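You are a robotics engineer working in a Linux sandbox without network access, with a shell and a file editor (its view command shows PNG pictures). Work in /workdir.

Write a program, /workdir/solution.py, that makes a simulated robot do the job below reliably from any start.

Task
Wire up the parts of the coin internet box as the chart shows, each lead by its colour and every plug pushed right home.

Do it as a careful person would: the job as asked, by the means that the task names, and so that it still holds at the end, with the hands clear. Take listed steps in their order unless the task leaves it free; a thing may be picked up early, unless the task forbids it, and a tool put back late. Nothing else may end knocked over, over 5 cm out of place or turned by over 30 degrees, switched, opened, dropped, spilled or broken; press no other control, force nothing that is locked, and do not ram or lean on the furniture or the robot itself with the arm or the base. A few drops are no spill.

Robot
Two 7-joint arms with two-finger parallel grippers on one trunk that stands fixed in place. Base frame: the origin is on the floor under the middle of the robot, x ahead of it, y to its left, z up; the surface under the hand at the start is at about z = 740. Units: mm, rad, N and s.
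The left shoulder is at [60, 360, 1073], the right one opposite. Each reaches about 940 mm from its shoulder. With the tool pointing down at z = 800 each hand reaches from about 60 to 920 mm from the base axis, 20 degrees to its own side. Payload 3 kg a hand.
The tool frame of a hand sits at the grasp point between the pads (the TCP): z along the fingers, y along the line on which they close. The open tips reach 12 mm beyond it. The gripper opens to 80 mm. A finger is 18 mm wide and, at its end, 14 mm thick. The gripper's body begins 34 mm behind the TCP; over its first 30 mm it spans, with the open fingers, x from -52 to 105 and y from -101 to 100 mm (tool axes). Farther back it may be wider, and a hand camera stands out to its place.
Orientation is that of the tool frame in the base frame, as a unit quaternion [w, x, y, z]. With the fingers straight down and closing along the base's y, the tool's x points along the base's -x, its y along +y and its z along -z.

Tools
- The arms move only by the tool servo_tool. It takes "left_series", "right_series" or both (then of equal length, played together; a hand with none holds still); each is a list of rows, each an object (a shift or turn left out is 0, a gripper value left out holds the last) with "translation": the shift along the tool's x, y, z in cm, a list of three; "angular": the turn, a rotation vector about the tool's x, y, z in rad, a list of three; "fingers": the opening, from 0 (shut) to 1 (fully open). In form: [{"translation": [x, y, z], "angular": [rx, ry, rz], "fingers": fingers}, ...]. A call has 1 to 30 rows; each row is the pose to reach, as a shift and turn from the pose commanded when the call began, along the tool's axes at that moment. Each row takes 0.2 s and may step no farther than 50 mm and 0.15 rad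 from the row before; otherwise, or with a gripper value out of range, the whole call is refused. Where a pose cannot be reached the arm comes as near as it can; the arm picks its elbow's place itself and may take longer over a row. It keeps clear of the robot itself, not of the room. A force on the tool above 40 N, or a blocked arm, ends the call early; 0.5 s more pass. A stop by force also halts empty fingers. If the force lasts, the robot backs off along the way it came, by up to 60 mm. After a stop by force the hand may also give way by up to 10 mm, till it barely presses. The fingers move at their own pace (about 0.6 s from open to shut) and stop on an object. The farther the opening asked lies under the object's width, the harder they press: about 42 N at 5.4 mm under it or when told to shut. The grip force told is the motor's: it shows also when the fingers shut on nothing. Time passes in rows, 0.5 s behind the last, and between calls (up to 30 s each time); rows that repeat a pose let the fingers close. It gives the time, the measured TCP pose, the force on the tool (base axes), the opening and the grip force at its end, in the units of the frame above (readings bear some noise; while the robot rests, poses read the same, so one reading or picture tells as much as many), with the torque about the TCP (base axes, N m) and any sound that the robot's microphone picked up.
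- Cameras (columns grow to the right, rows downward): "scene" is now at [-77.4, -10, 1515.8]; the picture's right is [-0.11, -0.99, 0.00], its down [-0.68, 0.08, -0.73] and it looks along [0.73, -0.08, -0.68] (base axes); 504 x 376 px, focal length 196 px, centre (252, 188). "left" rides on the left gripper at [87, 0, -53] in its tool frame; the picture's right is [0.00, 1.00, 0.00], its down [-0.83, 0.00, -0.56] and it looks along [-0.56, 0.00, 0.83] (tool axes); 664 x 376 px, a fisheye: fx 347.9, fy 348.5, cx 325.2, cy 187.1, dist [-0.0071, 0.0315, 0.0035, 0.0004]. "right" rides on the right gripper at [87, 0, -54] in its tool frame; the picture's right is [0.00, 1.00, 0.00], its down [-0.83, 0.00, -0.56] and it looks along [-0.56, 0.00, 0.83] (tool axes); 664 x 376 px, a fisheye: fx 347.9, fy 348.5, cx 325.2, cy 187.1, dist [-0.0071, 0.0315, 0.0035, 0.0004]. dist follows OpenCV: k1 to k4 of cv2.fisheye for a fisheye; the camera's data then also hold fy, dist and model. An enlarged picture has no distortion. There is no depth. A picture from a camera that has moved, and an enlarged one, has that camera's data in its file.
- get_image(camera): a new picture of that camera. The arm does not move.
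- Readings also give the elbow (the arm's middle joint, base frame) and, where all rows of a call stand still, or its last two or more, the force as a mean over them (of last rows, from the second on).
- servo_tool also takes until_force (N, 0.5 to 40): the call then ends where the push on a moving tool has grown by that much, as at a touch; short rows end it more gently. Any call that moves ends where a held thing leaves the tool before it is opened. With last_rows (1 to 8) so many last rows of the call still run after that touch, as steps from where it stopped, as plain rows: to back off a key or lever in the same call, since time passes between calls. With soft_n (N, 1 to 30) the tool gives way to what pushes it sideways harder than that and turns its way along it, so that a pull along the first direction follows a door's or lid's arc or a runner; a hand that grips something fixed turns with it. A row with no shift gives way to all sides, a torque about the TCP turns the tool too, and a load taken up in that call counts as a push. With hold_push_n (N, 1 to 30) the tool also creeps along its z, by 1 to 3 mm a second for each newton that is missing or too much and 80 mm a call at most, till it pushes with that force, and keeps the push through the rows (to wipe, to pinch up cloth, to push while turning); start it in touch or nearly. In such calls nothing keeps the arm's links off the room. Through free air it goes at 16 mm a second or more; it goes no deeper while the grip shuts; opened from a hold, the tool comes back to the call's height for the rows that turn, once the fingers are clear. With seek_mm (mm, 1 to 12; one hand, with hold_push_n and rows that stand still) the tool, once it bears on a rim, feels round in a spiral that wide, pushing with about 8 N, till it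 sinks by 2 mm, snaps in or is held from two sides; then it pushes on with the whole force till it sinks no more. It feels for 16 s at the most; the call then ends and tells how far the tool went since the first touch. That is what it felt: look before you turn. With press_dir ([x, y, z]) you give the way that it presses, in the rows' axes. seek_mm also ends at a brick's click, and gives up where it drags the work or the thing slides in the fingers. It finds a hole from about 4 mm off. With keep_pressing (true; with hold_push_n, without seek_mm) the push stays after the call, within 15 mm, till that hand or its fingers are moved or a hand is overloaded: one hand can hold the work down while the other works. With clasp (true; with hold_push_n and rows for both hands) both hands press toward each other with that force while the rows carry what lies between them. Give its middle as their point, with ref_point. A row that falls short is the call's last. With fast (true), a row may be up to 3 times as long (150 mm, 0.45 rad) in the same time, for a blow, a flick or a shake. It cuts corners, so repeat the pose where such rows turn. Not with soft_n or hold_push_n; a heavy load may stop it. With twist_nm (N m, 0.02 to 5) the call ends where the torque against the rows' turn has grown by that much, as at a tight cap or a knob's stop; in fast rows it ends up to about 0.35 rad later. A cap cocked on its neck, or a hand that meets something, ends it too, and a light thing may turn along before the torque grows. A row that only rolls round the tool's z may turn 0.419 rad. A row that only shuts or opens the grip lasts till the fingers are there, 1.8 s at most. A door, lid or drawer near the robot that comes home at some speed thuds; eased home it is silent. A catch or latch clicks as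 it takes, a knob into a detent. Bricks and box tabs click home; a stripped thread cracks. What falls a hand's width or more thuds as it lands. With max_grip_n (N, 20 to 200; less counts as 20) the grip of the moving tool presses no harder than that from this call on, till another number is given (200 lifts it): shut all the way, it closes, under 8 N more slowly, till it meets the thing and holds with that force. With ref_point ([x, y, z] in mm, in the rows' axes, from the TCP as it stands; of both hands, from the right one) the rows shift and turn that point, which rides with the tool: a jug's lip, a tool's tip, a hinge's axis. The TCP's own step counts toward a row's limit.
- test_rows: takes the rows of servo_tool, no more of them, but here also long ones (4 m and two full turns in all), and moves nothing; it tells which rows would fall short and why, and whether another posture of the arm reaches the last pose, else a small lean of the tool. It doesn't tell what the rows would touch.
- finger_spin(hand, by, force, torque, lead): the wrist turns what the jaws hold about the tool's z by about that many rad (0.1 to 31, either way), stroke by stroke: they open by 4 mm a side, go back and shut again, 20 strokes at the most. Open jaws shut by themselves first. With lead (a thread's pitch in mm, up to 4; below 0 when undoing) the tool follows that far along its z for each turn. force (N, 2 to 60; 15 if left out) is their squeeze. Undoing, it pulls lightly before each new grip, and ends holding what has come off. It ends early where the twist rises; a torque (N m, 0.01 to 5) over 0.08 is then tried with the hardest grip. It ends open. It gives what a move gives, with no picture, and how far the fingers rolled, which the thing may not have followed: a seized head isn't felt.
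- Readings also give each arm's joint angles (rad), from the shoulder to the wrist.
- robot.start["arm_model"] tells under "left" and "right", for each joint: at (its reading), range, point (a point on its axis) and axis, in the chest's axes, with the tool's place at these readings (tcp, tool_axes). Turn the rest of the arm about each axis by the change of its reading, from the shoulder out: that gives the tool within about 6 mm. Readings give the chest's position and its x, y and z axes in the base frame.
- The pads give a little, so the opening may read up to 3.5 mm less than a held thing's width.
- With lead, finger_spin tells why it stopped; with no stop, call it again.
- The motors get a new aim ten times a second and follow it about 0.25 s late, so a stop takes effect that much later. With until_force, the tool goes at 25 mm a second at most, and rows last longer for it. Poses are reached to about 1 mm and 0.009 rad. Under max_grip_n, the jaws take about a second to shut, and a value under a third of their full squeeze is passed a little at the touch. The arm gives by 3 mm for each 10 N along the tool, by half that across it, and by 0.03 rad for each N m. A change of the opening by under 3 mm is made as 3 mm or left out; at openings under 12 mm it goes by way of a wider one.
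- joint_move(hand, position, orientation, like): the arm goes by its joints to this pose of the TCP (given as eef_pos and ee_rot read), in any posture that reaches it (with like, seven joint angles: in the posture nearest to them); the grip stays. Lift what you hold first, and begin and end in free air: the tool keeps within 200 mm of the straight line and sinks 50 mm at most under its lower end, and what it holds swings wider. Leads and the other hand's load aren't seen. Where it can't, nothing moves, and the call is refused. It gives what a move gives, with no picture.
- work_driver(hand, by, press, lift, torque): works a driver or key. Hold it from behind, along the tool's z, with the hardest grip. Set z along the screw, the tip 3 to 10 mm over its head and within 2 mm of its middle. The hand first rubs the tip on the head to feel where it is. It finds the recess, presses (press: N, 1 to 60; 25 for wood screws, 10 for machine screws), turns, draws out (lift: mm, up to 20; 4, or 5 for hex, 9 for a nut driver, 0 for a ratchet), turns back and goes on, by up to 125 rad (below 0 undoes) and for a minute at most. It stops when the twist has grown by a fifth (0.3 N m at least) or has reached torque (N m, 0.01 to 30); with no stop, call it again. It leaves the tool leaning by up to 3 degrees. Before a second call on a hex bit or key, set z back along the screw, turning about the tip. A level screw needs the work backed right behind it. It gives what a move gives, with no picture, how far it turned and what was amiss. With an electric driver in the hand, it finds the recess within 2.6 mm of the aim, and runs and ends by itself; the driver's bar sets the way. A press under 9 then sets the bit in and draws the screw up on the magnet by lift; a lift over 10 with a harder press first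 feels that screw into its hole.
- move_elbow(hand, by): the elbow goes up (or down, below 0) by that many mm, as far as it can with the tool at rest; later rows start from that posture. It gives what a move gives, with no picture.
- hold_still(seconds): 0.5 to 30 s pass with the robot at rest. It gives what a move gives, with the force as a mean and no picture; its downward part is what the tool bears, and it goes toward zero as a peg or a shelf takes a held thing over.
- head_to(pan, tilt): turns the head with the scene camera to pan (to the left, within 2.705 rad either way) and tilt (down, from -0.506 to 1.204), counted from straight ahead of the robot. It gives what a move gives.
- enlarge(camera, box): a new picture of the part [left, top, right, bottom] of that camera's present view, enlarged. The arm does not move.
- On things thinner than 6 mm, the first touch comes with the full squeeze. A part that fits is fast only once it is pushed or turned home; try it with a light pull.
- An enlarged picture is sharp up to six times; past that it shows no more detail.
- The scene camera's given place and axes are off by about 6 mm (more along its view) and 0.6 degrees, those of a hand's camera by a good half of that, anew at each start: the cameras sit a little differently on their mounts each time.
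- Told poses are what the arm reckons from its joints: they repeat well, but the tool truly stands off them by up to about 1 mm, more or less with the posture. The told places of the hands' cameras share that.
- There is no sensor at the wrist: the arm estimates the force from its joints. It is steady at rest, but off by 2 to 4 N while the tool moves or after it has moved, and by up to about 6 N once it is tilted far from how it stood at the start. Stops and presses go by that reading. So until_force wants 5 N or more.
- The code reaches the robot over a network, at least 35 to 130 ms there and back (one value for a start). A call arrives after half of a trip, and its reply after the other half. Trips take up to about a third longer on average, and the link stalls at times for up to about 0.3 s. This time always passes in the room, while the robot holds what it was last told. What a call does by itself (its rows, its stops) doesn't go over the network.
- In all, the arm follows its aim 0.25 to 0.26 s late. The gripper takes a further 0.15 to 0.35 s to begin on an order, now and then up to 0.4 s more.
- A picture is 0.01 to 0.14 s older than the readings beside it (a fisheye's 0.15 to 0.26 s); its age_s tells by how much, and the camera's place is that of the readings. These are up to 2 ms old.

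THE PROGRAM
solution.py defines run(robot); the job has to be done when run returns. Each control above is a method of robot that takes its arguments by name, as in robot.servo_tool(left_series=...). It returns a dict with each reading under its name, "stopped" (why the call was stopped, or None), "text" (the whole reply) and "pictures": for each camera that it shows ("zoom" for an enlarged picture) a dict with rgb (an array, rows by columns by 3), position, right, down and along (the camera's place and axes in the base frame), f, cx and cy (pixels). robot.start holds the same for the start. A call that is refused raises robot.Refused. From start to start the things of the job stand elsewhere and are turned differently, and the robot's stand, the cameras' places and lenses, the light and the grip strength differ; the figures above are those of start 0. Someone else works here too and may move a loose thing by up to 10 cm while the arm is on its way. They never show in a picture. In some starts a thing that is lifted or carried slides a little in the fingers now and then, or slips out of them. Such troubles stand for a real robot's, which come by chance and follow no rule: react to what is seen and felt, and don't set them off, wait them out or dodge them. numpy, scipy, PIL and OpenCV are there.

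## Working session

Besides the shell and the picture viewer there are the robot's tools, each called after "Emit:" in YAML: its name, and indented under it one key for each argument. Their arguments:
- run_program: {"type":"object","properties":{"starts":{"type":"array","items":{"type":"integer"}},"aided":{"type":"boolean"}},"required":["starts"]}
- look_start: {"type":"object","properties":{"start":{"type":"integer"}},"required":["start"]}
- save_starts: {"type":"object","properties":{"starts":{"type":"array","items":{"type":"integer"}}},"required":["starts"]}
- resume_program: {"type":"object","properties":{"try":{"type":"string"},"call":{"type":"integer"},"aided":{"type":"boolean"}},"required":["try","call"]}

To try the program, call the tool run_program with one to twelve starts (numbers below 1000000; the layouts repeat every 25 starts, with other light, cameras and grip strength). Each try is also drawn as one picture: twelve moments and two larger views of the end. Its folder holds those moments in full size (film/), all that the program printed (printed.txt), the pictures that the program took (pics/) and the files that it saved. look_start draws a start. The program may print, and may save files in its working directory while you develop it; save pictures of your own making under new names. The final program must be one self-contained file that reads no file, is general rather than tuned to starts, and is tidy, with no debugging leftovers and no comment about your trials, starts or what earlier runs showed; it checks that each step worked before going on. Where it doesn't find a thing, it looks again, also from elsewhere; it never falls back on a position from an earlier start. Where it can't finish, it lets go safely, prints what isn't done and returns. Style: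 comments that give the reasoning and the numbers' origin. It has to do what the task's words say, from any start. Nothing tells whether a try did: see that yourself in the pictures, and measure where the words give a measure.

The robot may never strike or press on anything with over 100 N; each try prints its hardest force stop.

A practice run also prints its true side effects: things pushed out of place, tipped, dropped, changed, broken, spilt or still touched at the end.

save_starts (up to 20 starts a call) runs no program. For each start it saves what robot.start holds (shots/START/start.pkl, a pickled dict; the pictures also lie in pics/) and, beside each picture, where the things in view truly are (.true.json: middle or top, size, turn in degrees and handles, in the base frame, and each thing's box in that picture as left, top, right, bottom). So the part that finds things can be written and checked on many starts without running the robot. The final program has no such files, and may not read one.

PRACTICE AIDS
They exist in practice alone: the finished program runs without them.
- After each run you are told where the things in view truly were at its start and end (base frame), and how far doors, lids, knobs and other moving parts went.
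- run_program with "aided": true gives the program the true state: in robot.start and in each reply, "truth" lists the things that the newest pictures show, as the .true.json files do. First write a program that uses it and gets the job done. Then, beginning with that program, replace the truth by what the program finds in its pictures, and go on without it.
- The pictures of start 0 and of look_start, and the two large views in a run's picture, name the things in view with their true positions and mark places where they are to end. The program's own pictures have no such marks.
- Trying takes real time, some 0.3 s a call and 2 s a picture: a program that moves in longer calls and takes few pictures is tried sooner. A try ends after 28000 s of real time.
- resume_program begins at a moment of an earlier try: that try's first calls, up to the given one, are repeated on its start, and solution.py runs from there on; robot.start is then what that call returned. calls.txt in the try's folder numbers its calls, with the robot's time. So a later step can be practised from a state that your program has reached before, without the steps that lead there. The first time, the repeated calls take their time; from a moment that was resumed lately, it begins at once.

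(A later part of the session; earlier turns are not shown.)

```bash
cd /workdir; md5sum solution.py; wc -l src/*.py; ls runs | tail -30; echo; cat runs/022_start221/printed.txt; echo ----; cat runs/022_start223/printed.txt; ls runs/022_start221 runs/022_start221/film | head -40; ls runs/022_start221/pics | wc -l
```

```text
5b49ad30ff7556f4e25b444f232b8f42  solution.py
   195 src/1_things.py
   332 src/2_vision.py
   298 src/3_arms.py
   231 src/4_table.py
   145 src/5_ahead.py
   436 src/6_plan.py
   287 src/7_work.py
    65 src/9_dev.py
  1989 total
020_start166
020_start167
020_start168
020_start169
020_start173
020_start184
021_start200
021_start201
021_start202
021_start203
021_start204
021_start205
021_start206
021_start207
021_start208
021_start209
021_start210
021_start211
022_start213
022_start214
022_start215
022_start216
022_start217
022_start218
022_start219
022_start220
022_start221
022_start222
022_start223
022_start224

Setback: stopped in row 5 (right hand): the held thing left the tool; the commanded pose is now the measured one
Setback: the white plug did not latch in POWER UNIT 5V
Not plugged in: ANTENNA LAN, TIMER ANT
----
Setback: the yellow plug did not latch in TIMER NET
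Setback: the red plug is no longer where it was
Not plugged in: TIMER NET, MODEM LAN
runs/022_start221:
calls.txt
film
film.png
pics
printed.txt
solution.py

runs/022_start221/film:
00_0s.png
01_35s.png
02_65s.png
03_131s.png
04_177s.png
05_223s.png
06_298s.png
07_378s.png
08_479s.png
09_684s.png
10_845s.png
11_1040s.png
274
```

```bash
cd /workdir; cat src/1_things.py src/4_table.py
```

```text
"""Wires up the coin internet box as its chart shows.

The hands first calibrate their cameras and measure where the board stands.
Then one loop runs until every plug is home: look the table over, pick the
easiest next step, do it, and check it.  A step is one of
  - fetch: carry a plug that lies too near the boxes, or in the way, into the open,
  - roll: turn a flat plug that lies on its side back onto its face,
  - tug: draw a plug that can't be gripped into the open by its cable,
  - haul: lift a plug that hangs over the table's edge back by its cable,
  - plug in: grip a plug by its sides, line it up by sight and push it home,
  - press: push home a plug that has come loose in its socket.
Nothing is carried over from step to step but which sockets are filled, so a
lead that is moved or dropped is simply found again by the next look.

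Lengths are in mm and angles in degrees.  Places are in the board's frame: the
origin lies on the table under the middle of the timer's face, x points into
the boxes, y to the left and z up.  A hand's pose is [x, y, z, yaw, pitch].
"""
import contextlib
import functools
import itertools
from collections import Counter, namedtuple

import cv2
import numpy as np
from scipy.optimize import least_squares
from scipy.spatial.transform import Rotation

# ---------------------------------------------------------------- the things
# Sizes of the kit are measured from pictures with calibrated hand cameras.

TABLE_Z = 740.0  # the task's figure; the sockets' measured height refines it

# width and height of the body; length, width and height of the metal tip;
# outer size of the socket's hole (one figure: round)
Kind = namedtuple("Kind", "width height tip tip_width tip_height hole")
RJ45 = Kind(15, 13, 13, 11.7, 8.0, (12.9, 9.2))
USB = Kind(17, 12, 9, 12.0, 4.5, (13.2, 5.7))
BARREL = Kind(12, 12, 10, 5.5, 5.5, (6.7,))
PIN = Kind(12, 12, 14, 3.0, 3.0, (4.7,))
HALF_BODY = 14.0  # every plug's body is 28 long ...
RELIEF = 10.0  # ... with a cone of this length leading to the cable
CABLE = 4.0  # the cables' diameter

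# The chart: which colour goes to which socket.  Each lead's sockets are listed
# from left to right.  The grey lead's other end is fixed in the coin slot.
Socket = namedtuple("Socket", "name colour kind y")
SOCKETS = (
    Socket("ANTENNA LAN", "blue", RJ45, 180),
    Socket("TIMER COIN", "grey", PIN, 78),
    Socket("TIMER ANT", "blue", RJ45, 26),
    Socket("TIMER NET", "yellow", RJ45, -26),
    Socket("TIMER 5V", "white", BARREL, -78),
    Socket("POWER UNIT 5V", "white", USB, -182),
    Socket("POWER UNIT 12V", "red", BARREL, -238),
    Socket("MODEM 12V", "red", BARREL, -355),
    Socket("MODEM LAN", "yellow", RJ45, -415),
)
SOCKET_Z = 43.0
HOME_X = -HALF_BODY - 0.3  # middle of a plug's body that sits flush with the face
CABLE_LENGTH = {"grey": 290, "blue": 290, "yellow": 550, "white": 270, "red": 270}
LOOP_DEPTH = {"grey": 80, "blue": 142, "yellow": 195, "white": 145, "red": 140}  # with both ends in
GREY_OUTLET = np.array([0.0, 285.0, 24.0])

TIMER_WIDTH = 220.0
BOARD_X, BOARD_Z = -6.0, 9.0  # the front edge and the top of the board
# Fixed obstacles as (low corner, high corner).
FIXTURES = (
    ((-900, -1500, -100), (900, 1500, 0)),  # table
    ((BOARD_X, -490, 0), (200, 350, BOARD_Z)),  # board
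    ((-9, 252, 0), (200, 318, 132)),  # coin slot, with room for its button
    ((0, 142, 0), (200, 218, 168)),  # antenna
    ((0, -111, 0), (200, 111, 92)),  # timer
    ((0, -275, 0), (200, -145, 92)),  # power unit
    ((0, -461, 0), (200, -309, 92)),  # modem
    ((170, -900, 0), (900, 900, 400)),  # the chart, somewhere behind
)

# ----------------------------------------------------------------- the hands
# In tool axes.  Figures from the task, and from pictures of the other hand.

HANDS = ("left", "right")
SIDE = {"left": 1, "right": -1}
SHOULDER = np.array([60.0, 360.0, 1073.0])  # the left one, in the base frame
FULL_OPENING = 80.0
FINGERS_DOWN = np.diag([-1.0, 1.0, -1.0])
CAMERA_PLACE = np.array([87.0, 0.0, -53.5])
CAMERA_AXES = np.array([[0, 1, 0], [-0.8267, 0, -0.5627], [-0.5627, 0, 0.8267]])
# The corner at the tip of an open finger where white backing meets black pad.
FINGER_MARK = np.array([9.1, 49.2, 9.9])
PAD_EDGE = np.array([9.0, 0.0, 12.0])  # the pads' lowest edge when the hand leans


class Setback(Exception):
    """A step didn't go as planned; the main loop looks again and goes on."""


class OnItsSide(Setback):
    """A flat plug measures as thin as if it lay on its side."""


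# ------------------------------------------------------------------ geometry


def turn(yaw, pitch=0.0):
    """Axes turned by yaw about the vertical, with their x raised by pitch."""
    cy, sy = np.cos(np.radians(yaw)), np.sin(np.radians(yaw))
    cp, sp = np.cos(np.radians(pitch)), np.sin(np.radians(pitch))
    return np.array([[cy * cp, -sy, -cy * sp], [sy * cp, cy, -sy * sp], [sp, 0, cp]])


def tool_axes(pose):
    """At yaw 0 the jaws close along y, and pitch leans the fingers forward."""
    return turn(pose[3], pose[4]) @ FINGERS_DOWN


def pose_with(point, place, yaw, pitch):
    """The pose that brings a point of the tool to a place."""
    axes = turn(yaw, pitch) @ FINGERS_DOWN
    return np.r_[np.asarray(place, float) - axes @ point, yaw, pitch]


def shifted(pose, x=0.0, y=0.0, z=0.0):
    return pose + np.array([x, y, z, 0, 0])


def wrapped(angle, middle=0.0):
    """The same direction, within half a turn of middle."""
    return (angle - middle + 180) % 360 - 180 + middle


def wrist_yaw(hand, yaw):
    """That yaw, counted within the wrist's range."""
    return wrapped(yaw, -58 * SIDE[hand])


def box_skin(low, high, spacing):
    """Points all over the surface of a box."""
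    ticks = [np.linspace(a, b, int(np.ceil((b - a) / spacing)) + 1) for a, b in zip(low, high)]
    grid = np.stack(np.meshgrid(*ticks), -1).reshape(-1, 3)
    return grid[(np.isclose(grid, low) | np.isclose(grid, high)).any(1)]


FINGER_SKIN = np.vstack([
    box_skin((-9, 0, -7), (9, 14.5, 12), 3),
    box_skin((-10, 5, -16), (10, 20, -7), 5),
    box_skin((-10.5, 0, -34), (10.5, 26.5, -16), 6),
])
BODY_SKIN = np.vstack([
    box_skin((-22, -101, -64), (22, 101, -34), 8),
    box_skin((-32, -101, -100), (32, 101, -64), 12),
    box_skin((-52, -17, -80), (-24, 17, -44.5), 6),  # the black box opposite the camera
    box_skin((22, -13, -90), (85, 13, -62), 10),  # the camera's bracket
    box_skin((-13, -13.5, -24), (13, 13.5, 0), 4) @ CAMERA_AXES + (87.5, 0, -54.7),  # the camera
    box_skin((-46, -46, -260), (46, 46, -100), 16),  # the wrist
])


def hand_points(pose, opening):
    """The skin of a hand at that pose."""
    finger = FINGER_SKIN + (0, opening / 2, 0)
    return np.vstack([finger, finger * (1, -1, 1), BODY_SKIN]) @ tool_axes(pose).T + pose[:3]


def gap_to_box(points, low, high):
    """How far the nearest point stays out of a box (below 0: is inside it)."""
    return np.maximum(np.subtract(low, points), points - high).max(1).min()


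class Plug:
    """A plug of some colour and kind: the middle of its body, and where it points."""

    def __init__(self, colour, kind, place, heading, match=0.0):
        self.colour, self.kind, self.match = colour, kind, match
        self.place, self.heading = np.array(place, float), heading
        self.light = 0.0  # its brightness, as a log ratio to the wood
        self.covered = 0.0  # the share of it that lies under other leads

    def gap_to(self, points):
        """How far the points stay from the body, the tip and the cable's cone."""
        kind = self.kind
        local = (points - self.place) @ turn(self.heading)
        body = np.array([HALF_BODY, kind.width / 2, kind.height / 2])
        tip = np.array([HALF_BODY + kind.tip, kind.tip_width / 2, kind.tip_height / 2])
        cone = np.array([HALF_BODY + RELIEF, 3.0, 3.0])
        return min(gap_to_box(local, -body, body),
                   gap_to_box(local, -tip * (0, 1, 1), tip),
                   gap_to_box(local, -cone, cone * (0, 1, 1)))


def seated(socket, gap=0.0):
    """The plug as it sits in that socket."""
    return Plug(socket.colour, socket.kind, (HOME_X - gap, socket.y, SOCKET_Z), 0.0)



# -------------------------------------------------------- looking at the table

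MAP_CORNER = np.array([-700.0, -290.0])  # y and x of the first cell of the 1 mm cable maps
MAP_SHAPE = (300, 1200)
# Four overlapping pictures cover all that the leads can reach beside the board.
SURVEY = {"left": (310, 37), "right": (-237, -510)}
BY_CABLE = ("tug", "haul")  # the steps that take a cable rather than a plug
STRIDE = 6.0  # between the points of a traced cable


def survey_pose(hand, back=0.0):
    """The camera 480 over the table and looking almost straight down, or set back from there."""
    return camera_at((-190 - back, np.mean(SURVEY[hand]), 480 - back), -20 + back / 8)


def table_sheet(view, middle, size):
    """Drawn on the level of a lying plug's axis."""
    return Sheet(view, np.array([middle[0], middle[1], 6.0]), (0, 1, 0), (1, 0, 0), size, 0.5)


def overlook(arms):
    return [table_sheet(arms.look(hand, (-125, y, 6), 185), (-135, y), (364, 300))
            for hand in HANDS for y in SURVEY[hand]]


def find_table_edge(sheet):
    """The x at which the wood gives way to the grey floor."""
    x = sheet.points[:, 0, 0]
    red, _, blue = np.log(np.median(sheet.rgb, 1) + 8).T
    warmth = red - blue
    floor = (warmth < np.median(warmth[(x > -130) & (x < -30)]) - 0.2) & (x < -130)
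    floor = np.convolve(floor, np.ones(30), "full")[:len(x)] == 30  # 15 mm of it, more than any cable
    return x[floor].max() if floor.any() else x[0]


def cells(points):
    """Indices into a cable map."""
    index = np.round(np.asarray(points)[..., 1::-1] - MAP_CORNER).astype(int)
    return np.clip(index[..., 1], 0, MAP_SHAPE[0] - 1), np.clip(index[..., 0], 0, MAP_SHAPE[1] - 1)


def distances_to(mask):
    return cv2.distanceTransform((~mask).astype(np.uint8), cv2.DIST_L2, 3)


class Table:
    """What the hands see from their survey poses.

    plugs lie loose, half_in stand in a socket without being right home, and the
    open sockets are empty.  cables holds a map for each tint.
    """

    def __init__(self, arms, edge=None):
        self.arms = arms
        sheets = overlook(arms)
        self.edge = np.median([find_table_edge(sheet) for sheet in sheets]) if edge is None else edge
        layers = [Colours(sheet, self.edge) for sheet in sheets]
        self.eyes = [sheet.eye for sheet in sheets]
        self.half_in = self.check_sockets(layers)
        self.open = [socket for socket in SOCKETS if socket not in arms.seated and socket not in self.half_in]
        found = [plug for colours in layers for plug in self.candidates(colours)]
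        self.plugs = sort_out(found, self.open)
        if len(self.plugs) < len(self.open):  # look again, from another side
            arms.move({hand: [survey_pose(hand, back=110)] for hand in HANDS}, rest=True)
            for sheet in overlook(arms):
                found += self.candidates(Colours(sheet, self.edge))
            self.plugs = sort_out(found, self.open)
        self.plugs = [plug for plug in self.plugs if plug.place[0] > self.edge + 8]  # the others hang
        self.lying_on = functools.cache(self.lying_on)
        self.cables = {name: np.zeros(MAP_SHAPE, bool) for name in layers[0].share}
        self.map_cables(layers)

    def check_sockets(self, layers):
        """Strikes off plugs that have been pulled loose; returns those that are still half in."""
        arms, half_in, all_latched = self.arms, {}, len(self.arms.seated) == len(SOCKETS)
        for socket in filter(arms.tried.__contains__, SOCKETS):
            gap = find_in_socket(min(layers, key=lambda c: abs(c.sheet.points[..., 1].mean() - socket.y)), socket)
            # From this far a gap is good to 1.5 mm, and a latch holds up to 2 mm out.  If
            # a plug still seems to stand out after it has latched thrice, the latch is right.
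            if gap is None or (gap > 3 and arms.latches[socket] < 3):
                arms.seated.discard(socket)
            # At the very end, a latched plug that its cable has drawn out a little counts too.
            if gap is not None and (socket not in arms.seated or (all_latched and gap > 1.5)):
                half_in[socket] = seated(socket, max(gap, 0))
        return half_in

    def without_plugged(self, colours):
        for plug in [*map(seated, self.arms.seated), *self.half_in.values()]:
            colours.hide(plug)
        return colours

    def candidates(self, colours):
        """The likely plugs in one sheet, but for those that their cables wouldn't reach."""
        plugs = find_plugs(self.without_plugged(colours), self.open)
        return [plug for plug in plugs if self.anchor(plug.colour) is None
                or np.linalg.norm(plug.place - self.anchor(plug.colour)) < CABLE_LENGTH[plug.colour] + 45]

    def map_cables(self, layers):
        for colours in layers:
            for plug in self.plugs:
                colours.hide(plug)
            for name, share in colours.share.items():
                # A cable is 8 pixels wide; the fringes of other colours are thinner.
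                cable = cv2.morphologyEx((share > 0.5).astype(np.uint8), cv2.MORPH_OPEN, np.ones((4, 4))) > 0
                self.cables[name][cells(colours.sheet.points[cable])] = True
        self.gaps = {name: distances_to(cable) for name, cable in self.cables.items()}
        self.room = np.min(list(self.gaps.values()), 0)  # from every cell to the nearest cable

    def look_closer(self, hand, spot, plug):
        """Maps the cables round spot anew, and measures the plug again if it lies there."""
        sheet = table_sheet(self.arms.look(hand, spot, 75), spot, (140, 140))
        colours = self.without_plugged(Colours(sheet, self.edge))
        if plug.match and np.linalg.norm((plug.place - spot)[:2]) < 40:
            again = fit_plug(colours, plug.colour, plug.kind, plug.place, [plug.heading])
            if again.match < 0.7 * plug.match or np.linalg.norm(again.place - plug.place) > 18:
                raise Setback(f"the {plug.colour} plug is no longer where it was")
            plug.place, plug.heading, plug.covered = again.place, again.heading, again.covered
        for cable in self.cables.values():
            cable[cells(sheet.points[sheet.seen])] = False
        self.map_cables([colours])

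    def anchor(self, colour):
        """Where that lead's cable leaves its fixed end, or None while both ends are loose."""
        if colour == "grey":
            return GREY_OUTLET
        ends = [socket for socket in SOCKETS if socket.colour == colour and socket not in self.open]
        return np.array([HOME_X - HALF_BODY - RELIEF, ends[0].y, SOCKET_Z]) if ends else None

    def trace(self, colour, start, heading):
        """Points along a cable, from start till it ends, leaves the table or is lost."""
        own = np.exp(-self.gaps[tint(colour)] / 2)
        worth = np.maximum(own, 0.45 * (self.room < 1))  # it may run on under another cable
        path, bends = [np.array(start[:2], float)], np.arange(-45, 46, 5)
        while len(path) * STRIDE < CABLE_LENGTH[colour] and path[-1][0] > self.edge + 3:
            ways = np.array([turn(heading + bend)[:2, 0] for bend in bends])
            ahead = path[-1] + ways[:, None] * np.arange(2, 18, 2)[:, None]
            scores = worth[cells(ahead)].mean(1) - (bends / 100) ** 2
            if scores.max() < 0.25 and len(path) > 2:  # the start may be hidden by its own plug
                break
            heading += bends[scores.argmax()]
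            path.append(path[-1] + STRIDE * ways[scores.argmax()])
        while len(path) > 1 and own[cells(path[-1])] < 0.3:
            path.pop()

    def cable_of(self, plug):
        return self.trace(plug.colour, plug.place - turn(plug.heading)[:, 0] * (HALF_BODY + RELIEF), plug.heading + 180)

    def nearest_on_cable(self, colour, place):
        """The middle of that lead's cable near place, or None if it is more than 12 away."""
        points = MAP_CORNER[::-1] + np.argwhere(self.cables[tint(colour)])
        distances = np.linalg.norm(points - place, axis=1)
        if not (distances < 12).any():
            return None
        return points[np.linalg.norm(points - points[distances.argmin()], axis=1) < 1.5 * CABLE].mean(0)

    def lying_on(self, plug):
        """The colours of the cables that run over that plug's cable."""
        path = self.cable_of(plug)
        along = cells(np.linspace(path[:-1], path[1:], 5))
        hidden = self.gaps[tint(plug.colour)][along] > 1.5
        return {colour for colour in CABLE_LENGTH if (self.cables[tint(colour)][along] & hidden).any()}

    def winds(self, plug, *corners):
        """The cost of carrying a plug over a cable that its own runs under, on a way through those corners.

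        That winds the two together, and the twist leaves the lead's other plug lying askew.
        """
        way = cells(np.concatenate([np.linspace(*np.broadcast_arrays(a, b), 90) for a, b in zip(corners, corners[1:])]))
        return 7.0 * sum((self.gaps[name][way] < 2).any(0) for name in set(map(tint, self.lying_on(plug))))

    def cable_to_missing(self, colour):
        """The cable that leads to an end that can't be seen, traced from the lead's other end."""
        others, anchor = [plug for plug in self.plugs if plug.colour == colour], self.anchor(colour)
        if others:
            return self.cable_of(others[0])
        if anchor is None:
            return np.empty((0, 2))
        eye = min(self.eyes, key=lambda eye: abs(eye[1] - anchor[1]))
        start = anchor - (8, 0, 0)
        return self.trace(colour, eye + (start - eye) * (eye[2] - 6) / (eye[2] - start[2]), 180)

    def clutter(self, pose, opening):
        """How much of the hand's underside would come down on cables.

        A cable on the table is 4 high, and 8 where it crosses another.
        """
        points = hand_points(pose, opening)
        points = points[points[:, 2] < 9]
        over = points[self.room[cells(points)] < 2.5, 2]
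        return min(0.03 * (9 - over).sum(), 2.0) + 3.0 * (over < 4.2).any()

    def closed(self):
        """The colours of the leads that are in at both ends."""
        return set(CABLE_LENGTH) - {socket.colour for socket in self.open}

    def overhang(self, pose, opening):
        """The cost of coming down on, or in between, cables that hang in the air from their sockets."""
        points = hand_points(pose, opening)
        low = points[(points[:, 2] < SOCKET_Z) & (points[:, 0] > -90), 1]
        lands = any((np.abs(low - socket.y) < 4).any() for socket in SOCKETS if socket not in self.open)
        return 9.0 * lands + 6.0 * any(in_loop(colour, pose) for colour in self.closed())

    def hurdles(self, start, goals):
        """The cost of hanging cables that a hand would meet, low over the table, on its way to each goal."""
        lines = [loop_of(colour) for colour in self.closed() - {"yellow"}]
        lines += [np.array([(0, socket.y), (-105, socket.y)]) for socket in SOCKETS if socket not in self.open]
        return 6.0 * (sum(crosses(start, goals, line) for line in lines) > 0)

    def caught(self, step):
        """The cost of other cables that lie between the jaws.

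        The pads pass over one that lies flat, but would pinch and kink one that is raised:
        one that hangs from a socket near by, or runs over the plug or the start of its cable.
        """
        plug = step.plug
        neck = cells(plug.place - np.outer(np.arange(20, 51, 2), turn(plug.heading)[:, 0]))
        low = step.pose[:3] + tool_axes(step.pose) @ (PAD_EDGE * (np.sign(step.pose[4]), 1, 1))
        grid = np.stack(np.meshgrid(np.arange(-11, 12, 2), np.linspace(-0.5, 0.5, 21) * (step.opening + 4), 0), -1)
        area = cells(grid.reshape(-1, 3) @ turn(step.pose[3]).T + step.pose[:3])
        cost = 0.0
        for name, gaps in self.gaps.items():
            foreign = name != tint(plug.colour)
            if gaps[area].min() < 1 and (foreign or step.action == "plug in"):
                hangs = any(tint(socket.colour) == name and np.hypot(low[0], low[1] - socket.y) < 185
                            for socket in SOCKETS if socket not in self.open)
                on_neck = foreign and step.action not in BY_CABLE and gaps[neck].min() < 5.5
                cost += 12.0 if hangs or plug.covered > 0.04 else 8.0 if on_neck else 4.0 if low[2] < 4.2 else 0.5
        return cost
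```

```bash
cd /workdir; cat src/7_work.py; cat src/9_dev.py
```

```text
# ---------------------------------------------------------------- the steps

GENTLE = (9.0, 18.0)  # N; pushes that leave the plug as it is in the jaws, even on a socket's rim
FIRM = (27.0, 33.0)  # N; a latch takes 5 to 25, a stop overshoots by 3, and the robot stops at 40
UNDER = 16.0  # a plug held this far under its socket leaves the socket in view
HIGH = 215.0  # from this height on, the whole hand is over the tallest box
MOST_STEPS = 50
# Ways to slip out from under a hooked lead, as changes of pose: back, to each side, and turning.
ESCAPES = ((-10, 0, 0, 0, 0), (-70, 0, 0, 0, 0), (-20, 90, 0, 0, 0), (-20, -150, 0, 0, 0),
           (-20, 60, 0, 50, -30), (0, 0, 0, -100, 0))


def other(hand):
    return HANDS[1 - HANDS.index(hand)]


def parked(arms, hand):
    """High up before its own shoulder, out of the other arm's way."""
    return np.r_[-230.0, arms.shoulder(hand)[1] + 70 * SIDE[hand], 400.0, 0.0, -20.0]


def come_closer(arms, table, step):
    """Parks the other hand and looks at the grip from near by, as steeply as the arm's reach allows."""
    hand, spot = step.hand, np.r_[step.pose[:2], 6.0]
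    views = [camera_facing(spot, 300, pitch, above=14) for pitch in (-12, -4, 4, 12, 20)]
    views = [np.r_[min(view[0], -70), view[1], max(view[2], HIGH), view[3:]] for view in views]
    view = min(views, key=lambda view: arms.strain(hand, view))
    arms.move({other(hand): [parked(arms, other(hand))]})
    arms.move({hand: [view]}, rest=True)
    if step.action != "press":
        table.look_closer(hand, spot, step.plug)


def check_reach(arms, step):
    goal = home_pose(step) if isinstance(step.goal, Socket) else step.goal
    if not arms.can_follow(step.hand, [way_down(step.pose)[0], step.pose, shifted(goal, x=-30, z=20), goal]):
        raise Setback(f"the {step.plug.colour} lead is out of the {step.hand} arm's reach")


def take(arms, step):
    """Comes down round the plug or cable, feeling its way, and shuts lightly.  Returns the opening."""
    hand, above = step.hand, way_down(step.pose)
    arms.move({hand: [np.r_[min(above[0][0], OPEN_X - 25), above[0][1], HIGH, above[0][3:]]]}, step.opening, rest=True)
    arms.move({hand: above})
    # The pads should end a little over the table.  For a cable they go as low as they can,
    # which may be on another cable that runs under it.
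    deeper, higher = (0.6, 6.0) if step.action in BY_CABLE else (0.0, 2.5)
    arms.feel(hand, shifted(step.pose, z=-deeper), TOUCH, 2.0)
    if arms.tool(hand)[0][2] > step.pose[2] + higher:
        raise Setback(f"the fingers landed on something by the {step.plug.colour} lead")
    return arms.grip(hand, 0, 20)


def put_down(arms, hand, pose, opening):
    """Lowers what the hand holds till it touches the table, and lets go."""
    arms.feel(hand, shifted(pose, z=0.5), TOUCH, 2.0)
    arms.grip(hand, opening)


def pinch_again(arms, step, rise):
    arms.grip(step.hand, step.opening, 20)
    arms.feel(step.hand, shifted(arms.pose(step.hand), z=rise), TOUCH, 2.0)
    return arms.grip(step.hand, 0, 20)


def relocate(arms, step):
    """Moves a plug, by itself or by its cable.  A light grip is enough for that."""
    hand, width = step.hand, take(arms, step)
    # A pinch reads 27 on the body and up to 52 on tip and cone.  A cable reads 3, and its cone up to 8.
    if width > 31:  # tip and cone hold badly, so try for the body higher up
        width = pinch_again(arms, step, 3.0)
        if width < 20:
            width = pinch_again(arms, step, -3.0)
    if not (1 < width < (9 if step.action == "haul" else 6) if step.action in BY_CABLE else width > 20):
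        raise Setback(f"the grip on the {step.plug.colour} lead reads {width:.1f} mm")
    arms.move({hand: step.way}, until_force=SNAG)
    put_down(arms, hand, step.goal, step.opening)


def push(arms, hand, home, forces):
    """Pushes the held plug toward home with one force after another; returns whether its latch clicked.

    A plug may sit some mm off along the fingers, so a push ends by force, not at a place.
    """
    def push_with(force, beyond):
        # The arm gives 1 mm for 3.3 N, so the hand itself never gets more than beyond past home.
        arms.feel(hand, shifted(home, x=beyond + force / 3.3), force, 13 / force)

    for force in forces:
        push_with(force, 4)
        if "snap" in str(arms.reading.get("heard")):
            push_with(np.clip(force, GENTLE[-1], FIRM[0]).item(), 6)  # it clicks 2 mm before it is right home
            return True
        if arms.opening(hand) < 8:
            raise Setback("the plug slipped out of the jaws")
    return False


def draw_back(arms, hand, x):
    """Draws the held plug straight back to that x, if it is farther in."""
    pose = arms.pose(hand)
    if pose[0] > x + 3:
        arms.feel(hand, np.r_[x, pose[1:]], 35.0, 2.0)
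        arms.arrived(hand)


def insert(arms, hand, homes, tip):
    """Feels for the hole at each of the home poses in turn; returns the one at which the plug latched, or None.

    On the rim a plug stops a tip's length short of home.  In the hole it gets as far
    as the latch, 4 to 6 mm short, and only there is it pushed firmly.
    """
    def poke(home):
        draw_back(arms, hand, home[0] - tip - 8)
        arms.move({hand: [shifted(home, x=-tip - 8)]})
        return push(arms, hand, home, GENTLE)

    shorts = []
    for home in homes:
        if poke(home):
            return home
        shorts.append(home[0] - arms.tool(hand)[0][0])
        if min(shorts) < max(tip, *shorts) - 2.5:
            deepest = homes[np.argmin(shorts)]
            return deepest if (deepest is not home and poke(deepest)) or push(arms, hand, deepest, FIRM) else None
    return None


def aim_at(arms, hand, plug, socket, hold):
    """Home poses to try, the likeliest first, from one picture of both the held plug and its socket."""
    (place, axes), pitch = arms.tool(hand), arms.pose(hand)[4]
    view = arms.look(hand, seated(socket).place - (20, 0, 7), 26)
    target, hole = seated(socket).place, find_socket(view, socket, (3, 3))
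    if hole is not None:
        target += hole - (0, socket.y, SOCKET_Z)
    held = Plug(plug.colour, plug.kind, place + axes @ hold, 0.0)
    rear = find_rear_edge(view, held)
    front = find_front_edge(view, held, socket, rear)
    # A plug whose cable held its back up was taken nose down; the hand leans to level it.
    # The two edges give the tilt about 1 degree too large, and a hole takes 3 degrees.
    droop = np.degrees(np.arctan((rear - front) / (2 * HALF_BODY - 1))) - 1
    droop = min(droop, 12) if droop > 3 else 0
    seen = pose_with(hold + (front + HALF_BODY * np.tan(np.radians(droop))) * axes[2], target, 0.0, pitch + droop)
    # The jaws centre a plug sideways, but its height in them may be 6 mm off.  In case
    # the picture misleads, other heights follow; a hole takes 1.5 mm either way.
    rises = sorted((front + 2.2 * n for n in range(-6, 7) if n or droop), key=abs)[:5]
    return [seen, *(pose_with(hold + rise * axes[2], target, 0.0, pitch) for rise in rises)]


def plug_in(arms, step):
    """Takes a plug from the table, or one that is half in, and pushes it home."""
    hand, plug, socket = step.hand, step.plug, step.goal
    take(arms, step)  # a plug that lies tilted tumbles into place, which would jolt the hand at the full squeeze
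    width = arms.grip(hand, 0)
    if abs(width + 0.8 - plug.kind.width) > 1.3:  # the pads give 0.8
        arms.tried.discard(socket)
        on_side = abs(width + 0.8 - plug.kind.height) < 0.7
        raise (OnItsSide if on_side else Setback)(f"the grip on the {plug.colour} plug reads {width:.1f} mm")
    hold = hold_of(plug, arms.pose(hand))
    home = pose_with(hold, seated(socket).place, 0.0, step.pose[4])
    ready = shifted(home, x=-plug.kind.tip - 8, z=-UNDER)
    if step.action == "plug in":
        arms.move({hand: way_to_socket(arms.pose(hand), ready)}, until_force=SNAG)
    latched_at = None
    if socket in arms.seated:  # a latch that still holds doesn't click again
        push(arms, hand, home, GENTLE + FIRM[:1])
        latched_at = home
    elif step.action == "press" and push(arms, hand, home, GENTLE + FIRM):
        latched_at = home
    for _ in range(2):
        if latched_at is None:
            draw_back(arms, hand, ready[0])
            arms.move({hand: [ready]}, rest=True, until_force=SNAG)
            if abs(arms.opening(hand) - width) > 1:
                raise Setback(f"the {plug.colour} plug slipped")
            arms.tried.add(socket)
            latched_at = insert(arms, hand, aim_at(arms, hand, plug, socket, hold), plug.kind.tip)
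    if latched_at is None:
        draw_back(arms, hand, ready[0])
        raise Setback(f"the {plug.colour} plug did not latch in {socket.name}")
    arms.seated.add(socket)
    arms.latches[socket] += 1
    # Take the push off before the jaws open, or the hand would spring into the box.
    arms.servo({hand: [np.r_[arms.tool(hand)[0][0] - 0.5, latched_at[1:]]] * 2})
    arms.grip(hand, plug.kind.width + 10)
    arms.move({hand: [shifted(arms.pose(hand), x=-3, z=14), shifted(arms.pose(hand), x=-15, z=35)]},
              but=socket, until_force=SNAG)


def let_go(arms, step):
    """After a setback: lays whatever the hand still holds back where it came from, and opens it."""
    hand, pose = step.hand, arms.pose(step.hand)
    if arms.reading[f"{hand}_gripper_force"] < 5:
        return
    rest = step.pose
    if step.action == "press":  # it came from the socket; it goes on the table before it
        rest = np.r_[OPEN_X, rest[1], rest[2] - SOCKET_Z + 6.5, rest[3:]]
    try:
        if arms.opening(hand) > 1 and np.linalg.norm((pose - step.pose)[:3]) > 6:
            level = rest[2] + (CARRY if isinstance(step.goal, Socket) else SHIFT)
            out = np.r_[min(pose[0], -95 if abs(pose[3]) < 30 else OPEN_X - 8), pose[1], level, pose[3:]]
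            over = np.r_[min(rest[0] - 6, OPEN_X - 8), rest[1], level, rest[3:]]
            if np.linalg.norm((pose - rest)[:2]) < 15:
                out = over = pose
            arms.move({hand: [out, over, *way_down(rest)[1:]]}, until_force=SNAG + 6)
            put_down(arms, hand, rest, step.opening)
    finally:
        arms.grip(hand, step.opening)


def lift_clear(arms, hand, force):
    """Takes an empty hand up out of the leads, unless one pulls on it with that force."""
    pose = arms.pose(hand)
    if pose[2] < 75:
        arms.move({hand: [shifted(pose, x=-3, z=14), np.r_[pose[0] - 10, pose[1], 80, pose[3:]]]}, until_force=force)
    if pose[2] < HIGH - 5:
        # Wide open, the fingers can't carry a plug off between them.
        top = np.r_[min(pose[0] - 20, OPEN_X - 25), pose[1], max(pose[2], 150), pose[3:]]
        arms.move({hand: [top, np.r_[top[:2], HIGH, top[3:]]]}, FULL_OPENING, until_force=force)


def rise(arms, hand):
    """Lifts the hand clear.  If it has hooked a lead, it slackens that and slips out to some side."""
    for escape in ESCAPES:
        try:
            return lift_clear(arms, hand, SNAG)
        except Setback as setback:
            print("Setback:", setback)
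        pose = arms.pose(hand)
        low = np.r_[pose[:2], min(pose[2] + 14, 85), pose[3:]]
        with contextlib.suppress(Setback):
            arms.move({hand: [low, low + escape]}, 30 if pose[2] > 75 else None, until_force=SNAG)
    return lift_clear(arms, hand, 30)  # at worst that pulls a plug out, which the next look shows


def stand_over_table(arms, postures):
    """Brings both hands to their survey poses, undoing any twist that the arms have taken on."""
    for hand in HANDS:
        rise(arms, hand)
    try:
        arms.move({hand: [survey_pose(hand)] for hand in HANDS}, FULL_OPENING, rest=True)
        twisted = [hand for hand in postures if np.abs(arms.joints(hand) - postures[hand]).max() > 1.0]
    except Setback:
        twisted = list(postures)
    for hand in twisted:
        arms.take_posture(hand, survey_pose(hand), postures[hand])
    if twisted:
        arms.move({hand: [survey_pose(hand)] for hand in HANDS}, rest=True)


def wire_up(arms):
    arms.move({hand: [survey_pose(hand)] for hand in HANDS}, rest=True)
    postures, history, edge, idle = {hand: arms.joints(hand) for hand in HANDS}, [], None, 0
    while len(history) < MOST_STEPS and idle < 3:
        table = Table(arms, edge)
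        planner, edge = Planner(table, history), table.edge
        step = planner.choose()
        if step is None and len(arms.seated) == len(SOCKETS):
            return
        if step is None:
            idle += 1
        else:
            try:
                come_closer(arms, table, step)
                step = planner.revise(step)
                check_reach(arms, step)
                (plug_in if isinstance(step.goal, Socket) else relocate)(arms, step)
            except (Setback, arms.robot.Refused) as setback:
                print("Setback:", setback)
                with contextlib.suppress(Setback):
                    let_go(arms, step)
                if isinstance(setback, OnItsSide):
                    step = step._replace(action="on its side")
            history.append(step)
        stand_over_table(arms, postures)


def run(robot):
    arms = Arms(robot)
    try:
        calibrate(arms)
        wire_up(arms)
    except (Setback, robot.Refused) as setback:
        print("Stopped:", setback)
    undone = [socket.name for socket in SOCKETS if socket not in arms.seated]
    print("Not plugged in: " + ", ".join(undone) if undone else "All nine plugs are home.")


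# ---- dev wrapper (not in the final file)
import pickle as _pk, time as _t, traceback as _tb
_LOG = open('log.txt', 'w'); _echo = print; _PICS = []; _T0 = _t.time()
def print(*a): _echo(f'[{_N[0]}]', *a, file=_LOG, flush=True)
_N = [0]; _TRUTH = [None]; _ARMS = [None]
class _Proxy:
    def __init__(s, r): s._r = r; s.start = r.start; s.Refused = r.Refused
    def __getattr__(s, name):
        f = getattr(s._r, name)
        def g(**k):
            r = f(**k); _N[0] += 1
            if 'truth' in r and name == 'enlarge': _TRUTH[0] = r['truth']
            if 'short' in r['text'] and name != 'test_rows': print('   text:', r['text'][:300].replace('\n', ' '))
            if name == 'test_rows':
                if 'short' in r['text']: print('   test:', r['text'][:230])
            elif name != 'enlarge':
                h = [x[:-7] for x in k if x.endswith('_series')] or [k.get('hand', 'left')]
                o = {a: b for a, b in k.items() if not a.endswith('_series') and a != 'press_dir'}
                n = len(k.get(h[0] + '_series', []))
                a = _ARMS[0]; p = (np.array(r[h[0] + '_eef_pos']) - a.origin) @ turn(a.yaw)
                print('   .', name[:5], h[0][0] * len(h), n, o or '', p.round(1).tolist(), 'F', r[h[0] + '_contact_force'], 'o', r[h[0] + '_opening'], r.get('heard') or '', (r['stopped'] or '').replace('the force on the tool', 'F').replace('changed by as much as was asked', 'asked').split(';')[0][11:80], 't', r['clock'], 'J', np.round(r[h[0] + '_joint angles'][4:], 1).tolist())
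            return r
        return g
_ai = Arms.__init__
def _init(s, r): _ai(s, r); _ARMS[0] = s
Arms.__init__ = _init
_look = Arms.look
def _look2(s, hand, target, span):
    v = _look(s, hand, target, span)
    p = {k: v.picture[k] for k in ('f', 'cx', 'cy')}
    _PICS.append(dict(n=_N[0], hand=hand, target=np.array(target, float), span=span, pic=p, jpg=None, eye=v.eye, axes=v.axes, tool=s.tool(hand), opening=s.opening(hand), origin=s.origin.copy(), yaw=s.yaw, seated=[k.name for k in s.seated], truth=_TRUTH[0], mount=s.mount[hand].copy()))
    return v
Arms.look = _look2
_ti = Table.__init__
def _ti2(s, *a, **k):
    _ti(s, *a, **k)
    print('TABLE', ' '.join(f"{p.colour[0]}{'U' if p.kind == USB else ''}({p.place[0]:.0f},{p.place[1]:.0f}|{p.heading:.0f}|{p.match:.1f})" for p in sorted(s.plugs, key=lambda p: (p.colour, p.place[1]))), 'MISSING' * (len(s.plugs) < len(s.open)), '|', ' '.join(_G)); _G.clear()
Table.__init__ = _ti2
_cal = calibrate
def calibrate(arms):
    _cal(arms); print('CAL', arms.origin.round(1), round(arms.yaw, 2), arms.mount['left'].round(1), arms.mount['right'].round(1))
_run = run
_rev = Planner.revise
def _show(tag, s):
    print(tag, s.action, s.plug.colour, s.hand, s.plug.place[:2].round().tolist(), round(s.plug.heading), 'pose', s.pose.round().tolist(), 'o', round(s.opening), 'c', round(s.cost, 1), s.goal.name if isinstance(s.goal, Socket) else s.goal.round().tolist())
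def _rev2(p, s):
    try: s = _rev(p, s)
    except Setback: _show('PLANNED', s); raise
    _show('STEP', s); return s
Planner.revise = _rev2
_aim = aim_at
def aim_at(arms, hand, plug, socket, hold):
    hs = _aim(arms, hand, plug, socket, hold); h = hs[0]; n = pose_with(hold, seated(socket).place, 0.0, arms.pose(hand)[4])
    print('hole', (h - n)[1:3].round(1), 'home', h[0].round(1), 'hold', hold.round(1), 'droop', round(h[4] - n[4], 1)); return hs
_fis = find_in_socket; _G = []
def find_in_socket(c, s):
    g = _fis(c, s); _G.append(f'{s.colour[0]}{s.y}:{g}'); return g
def run(robot):
    try: _run(_Proxy(robot))
    except BaseException:
        print(_tb.format_exc()); _echo('CRASH', _tb.format_exc()[-200:])
    finally:
        print('real', round(_t.time() - _T0)); _pk.dump(_PICS, open('log.pkl', 'wb'))
```

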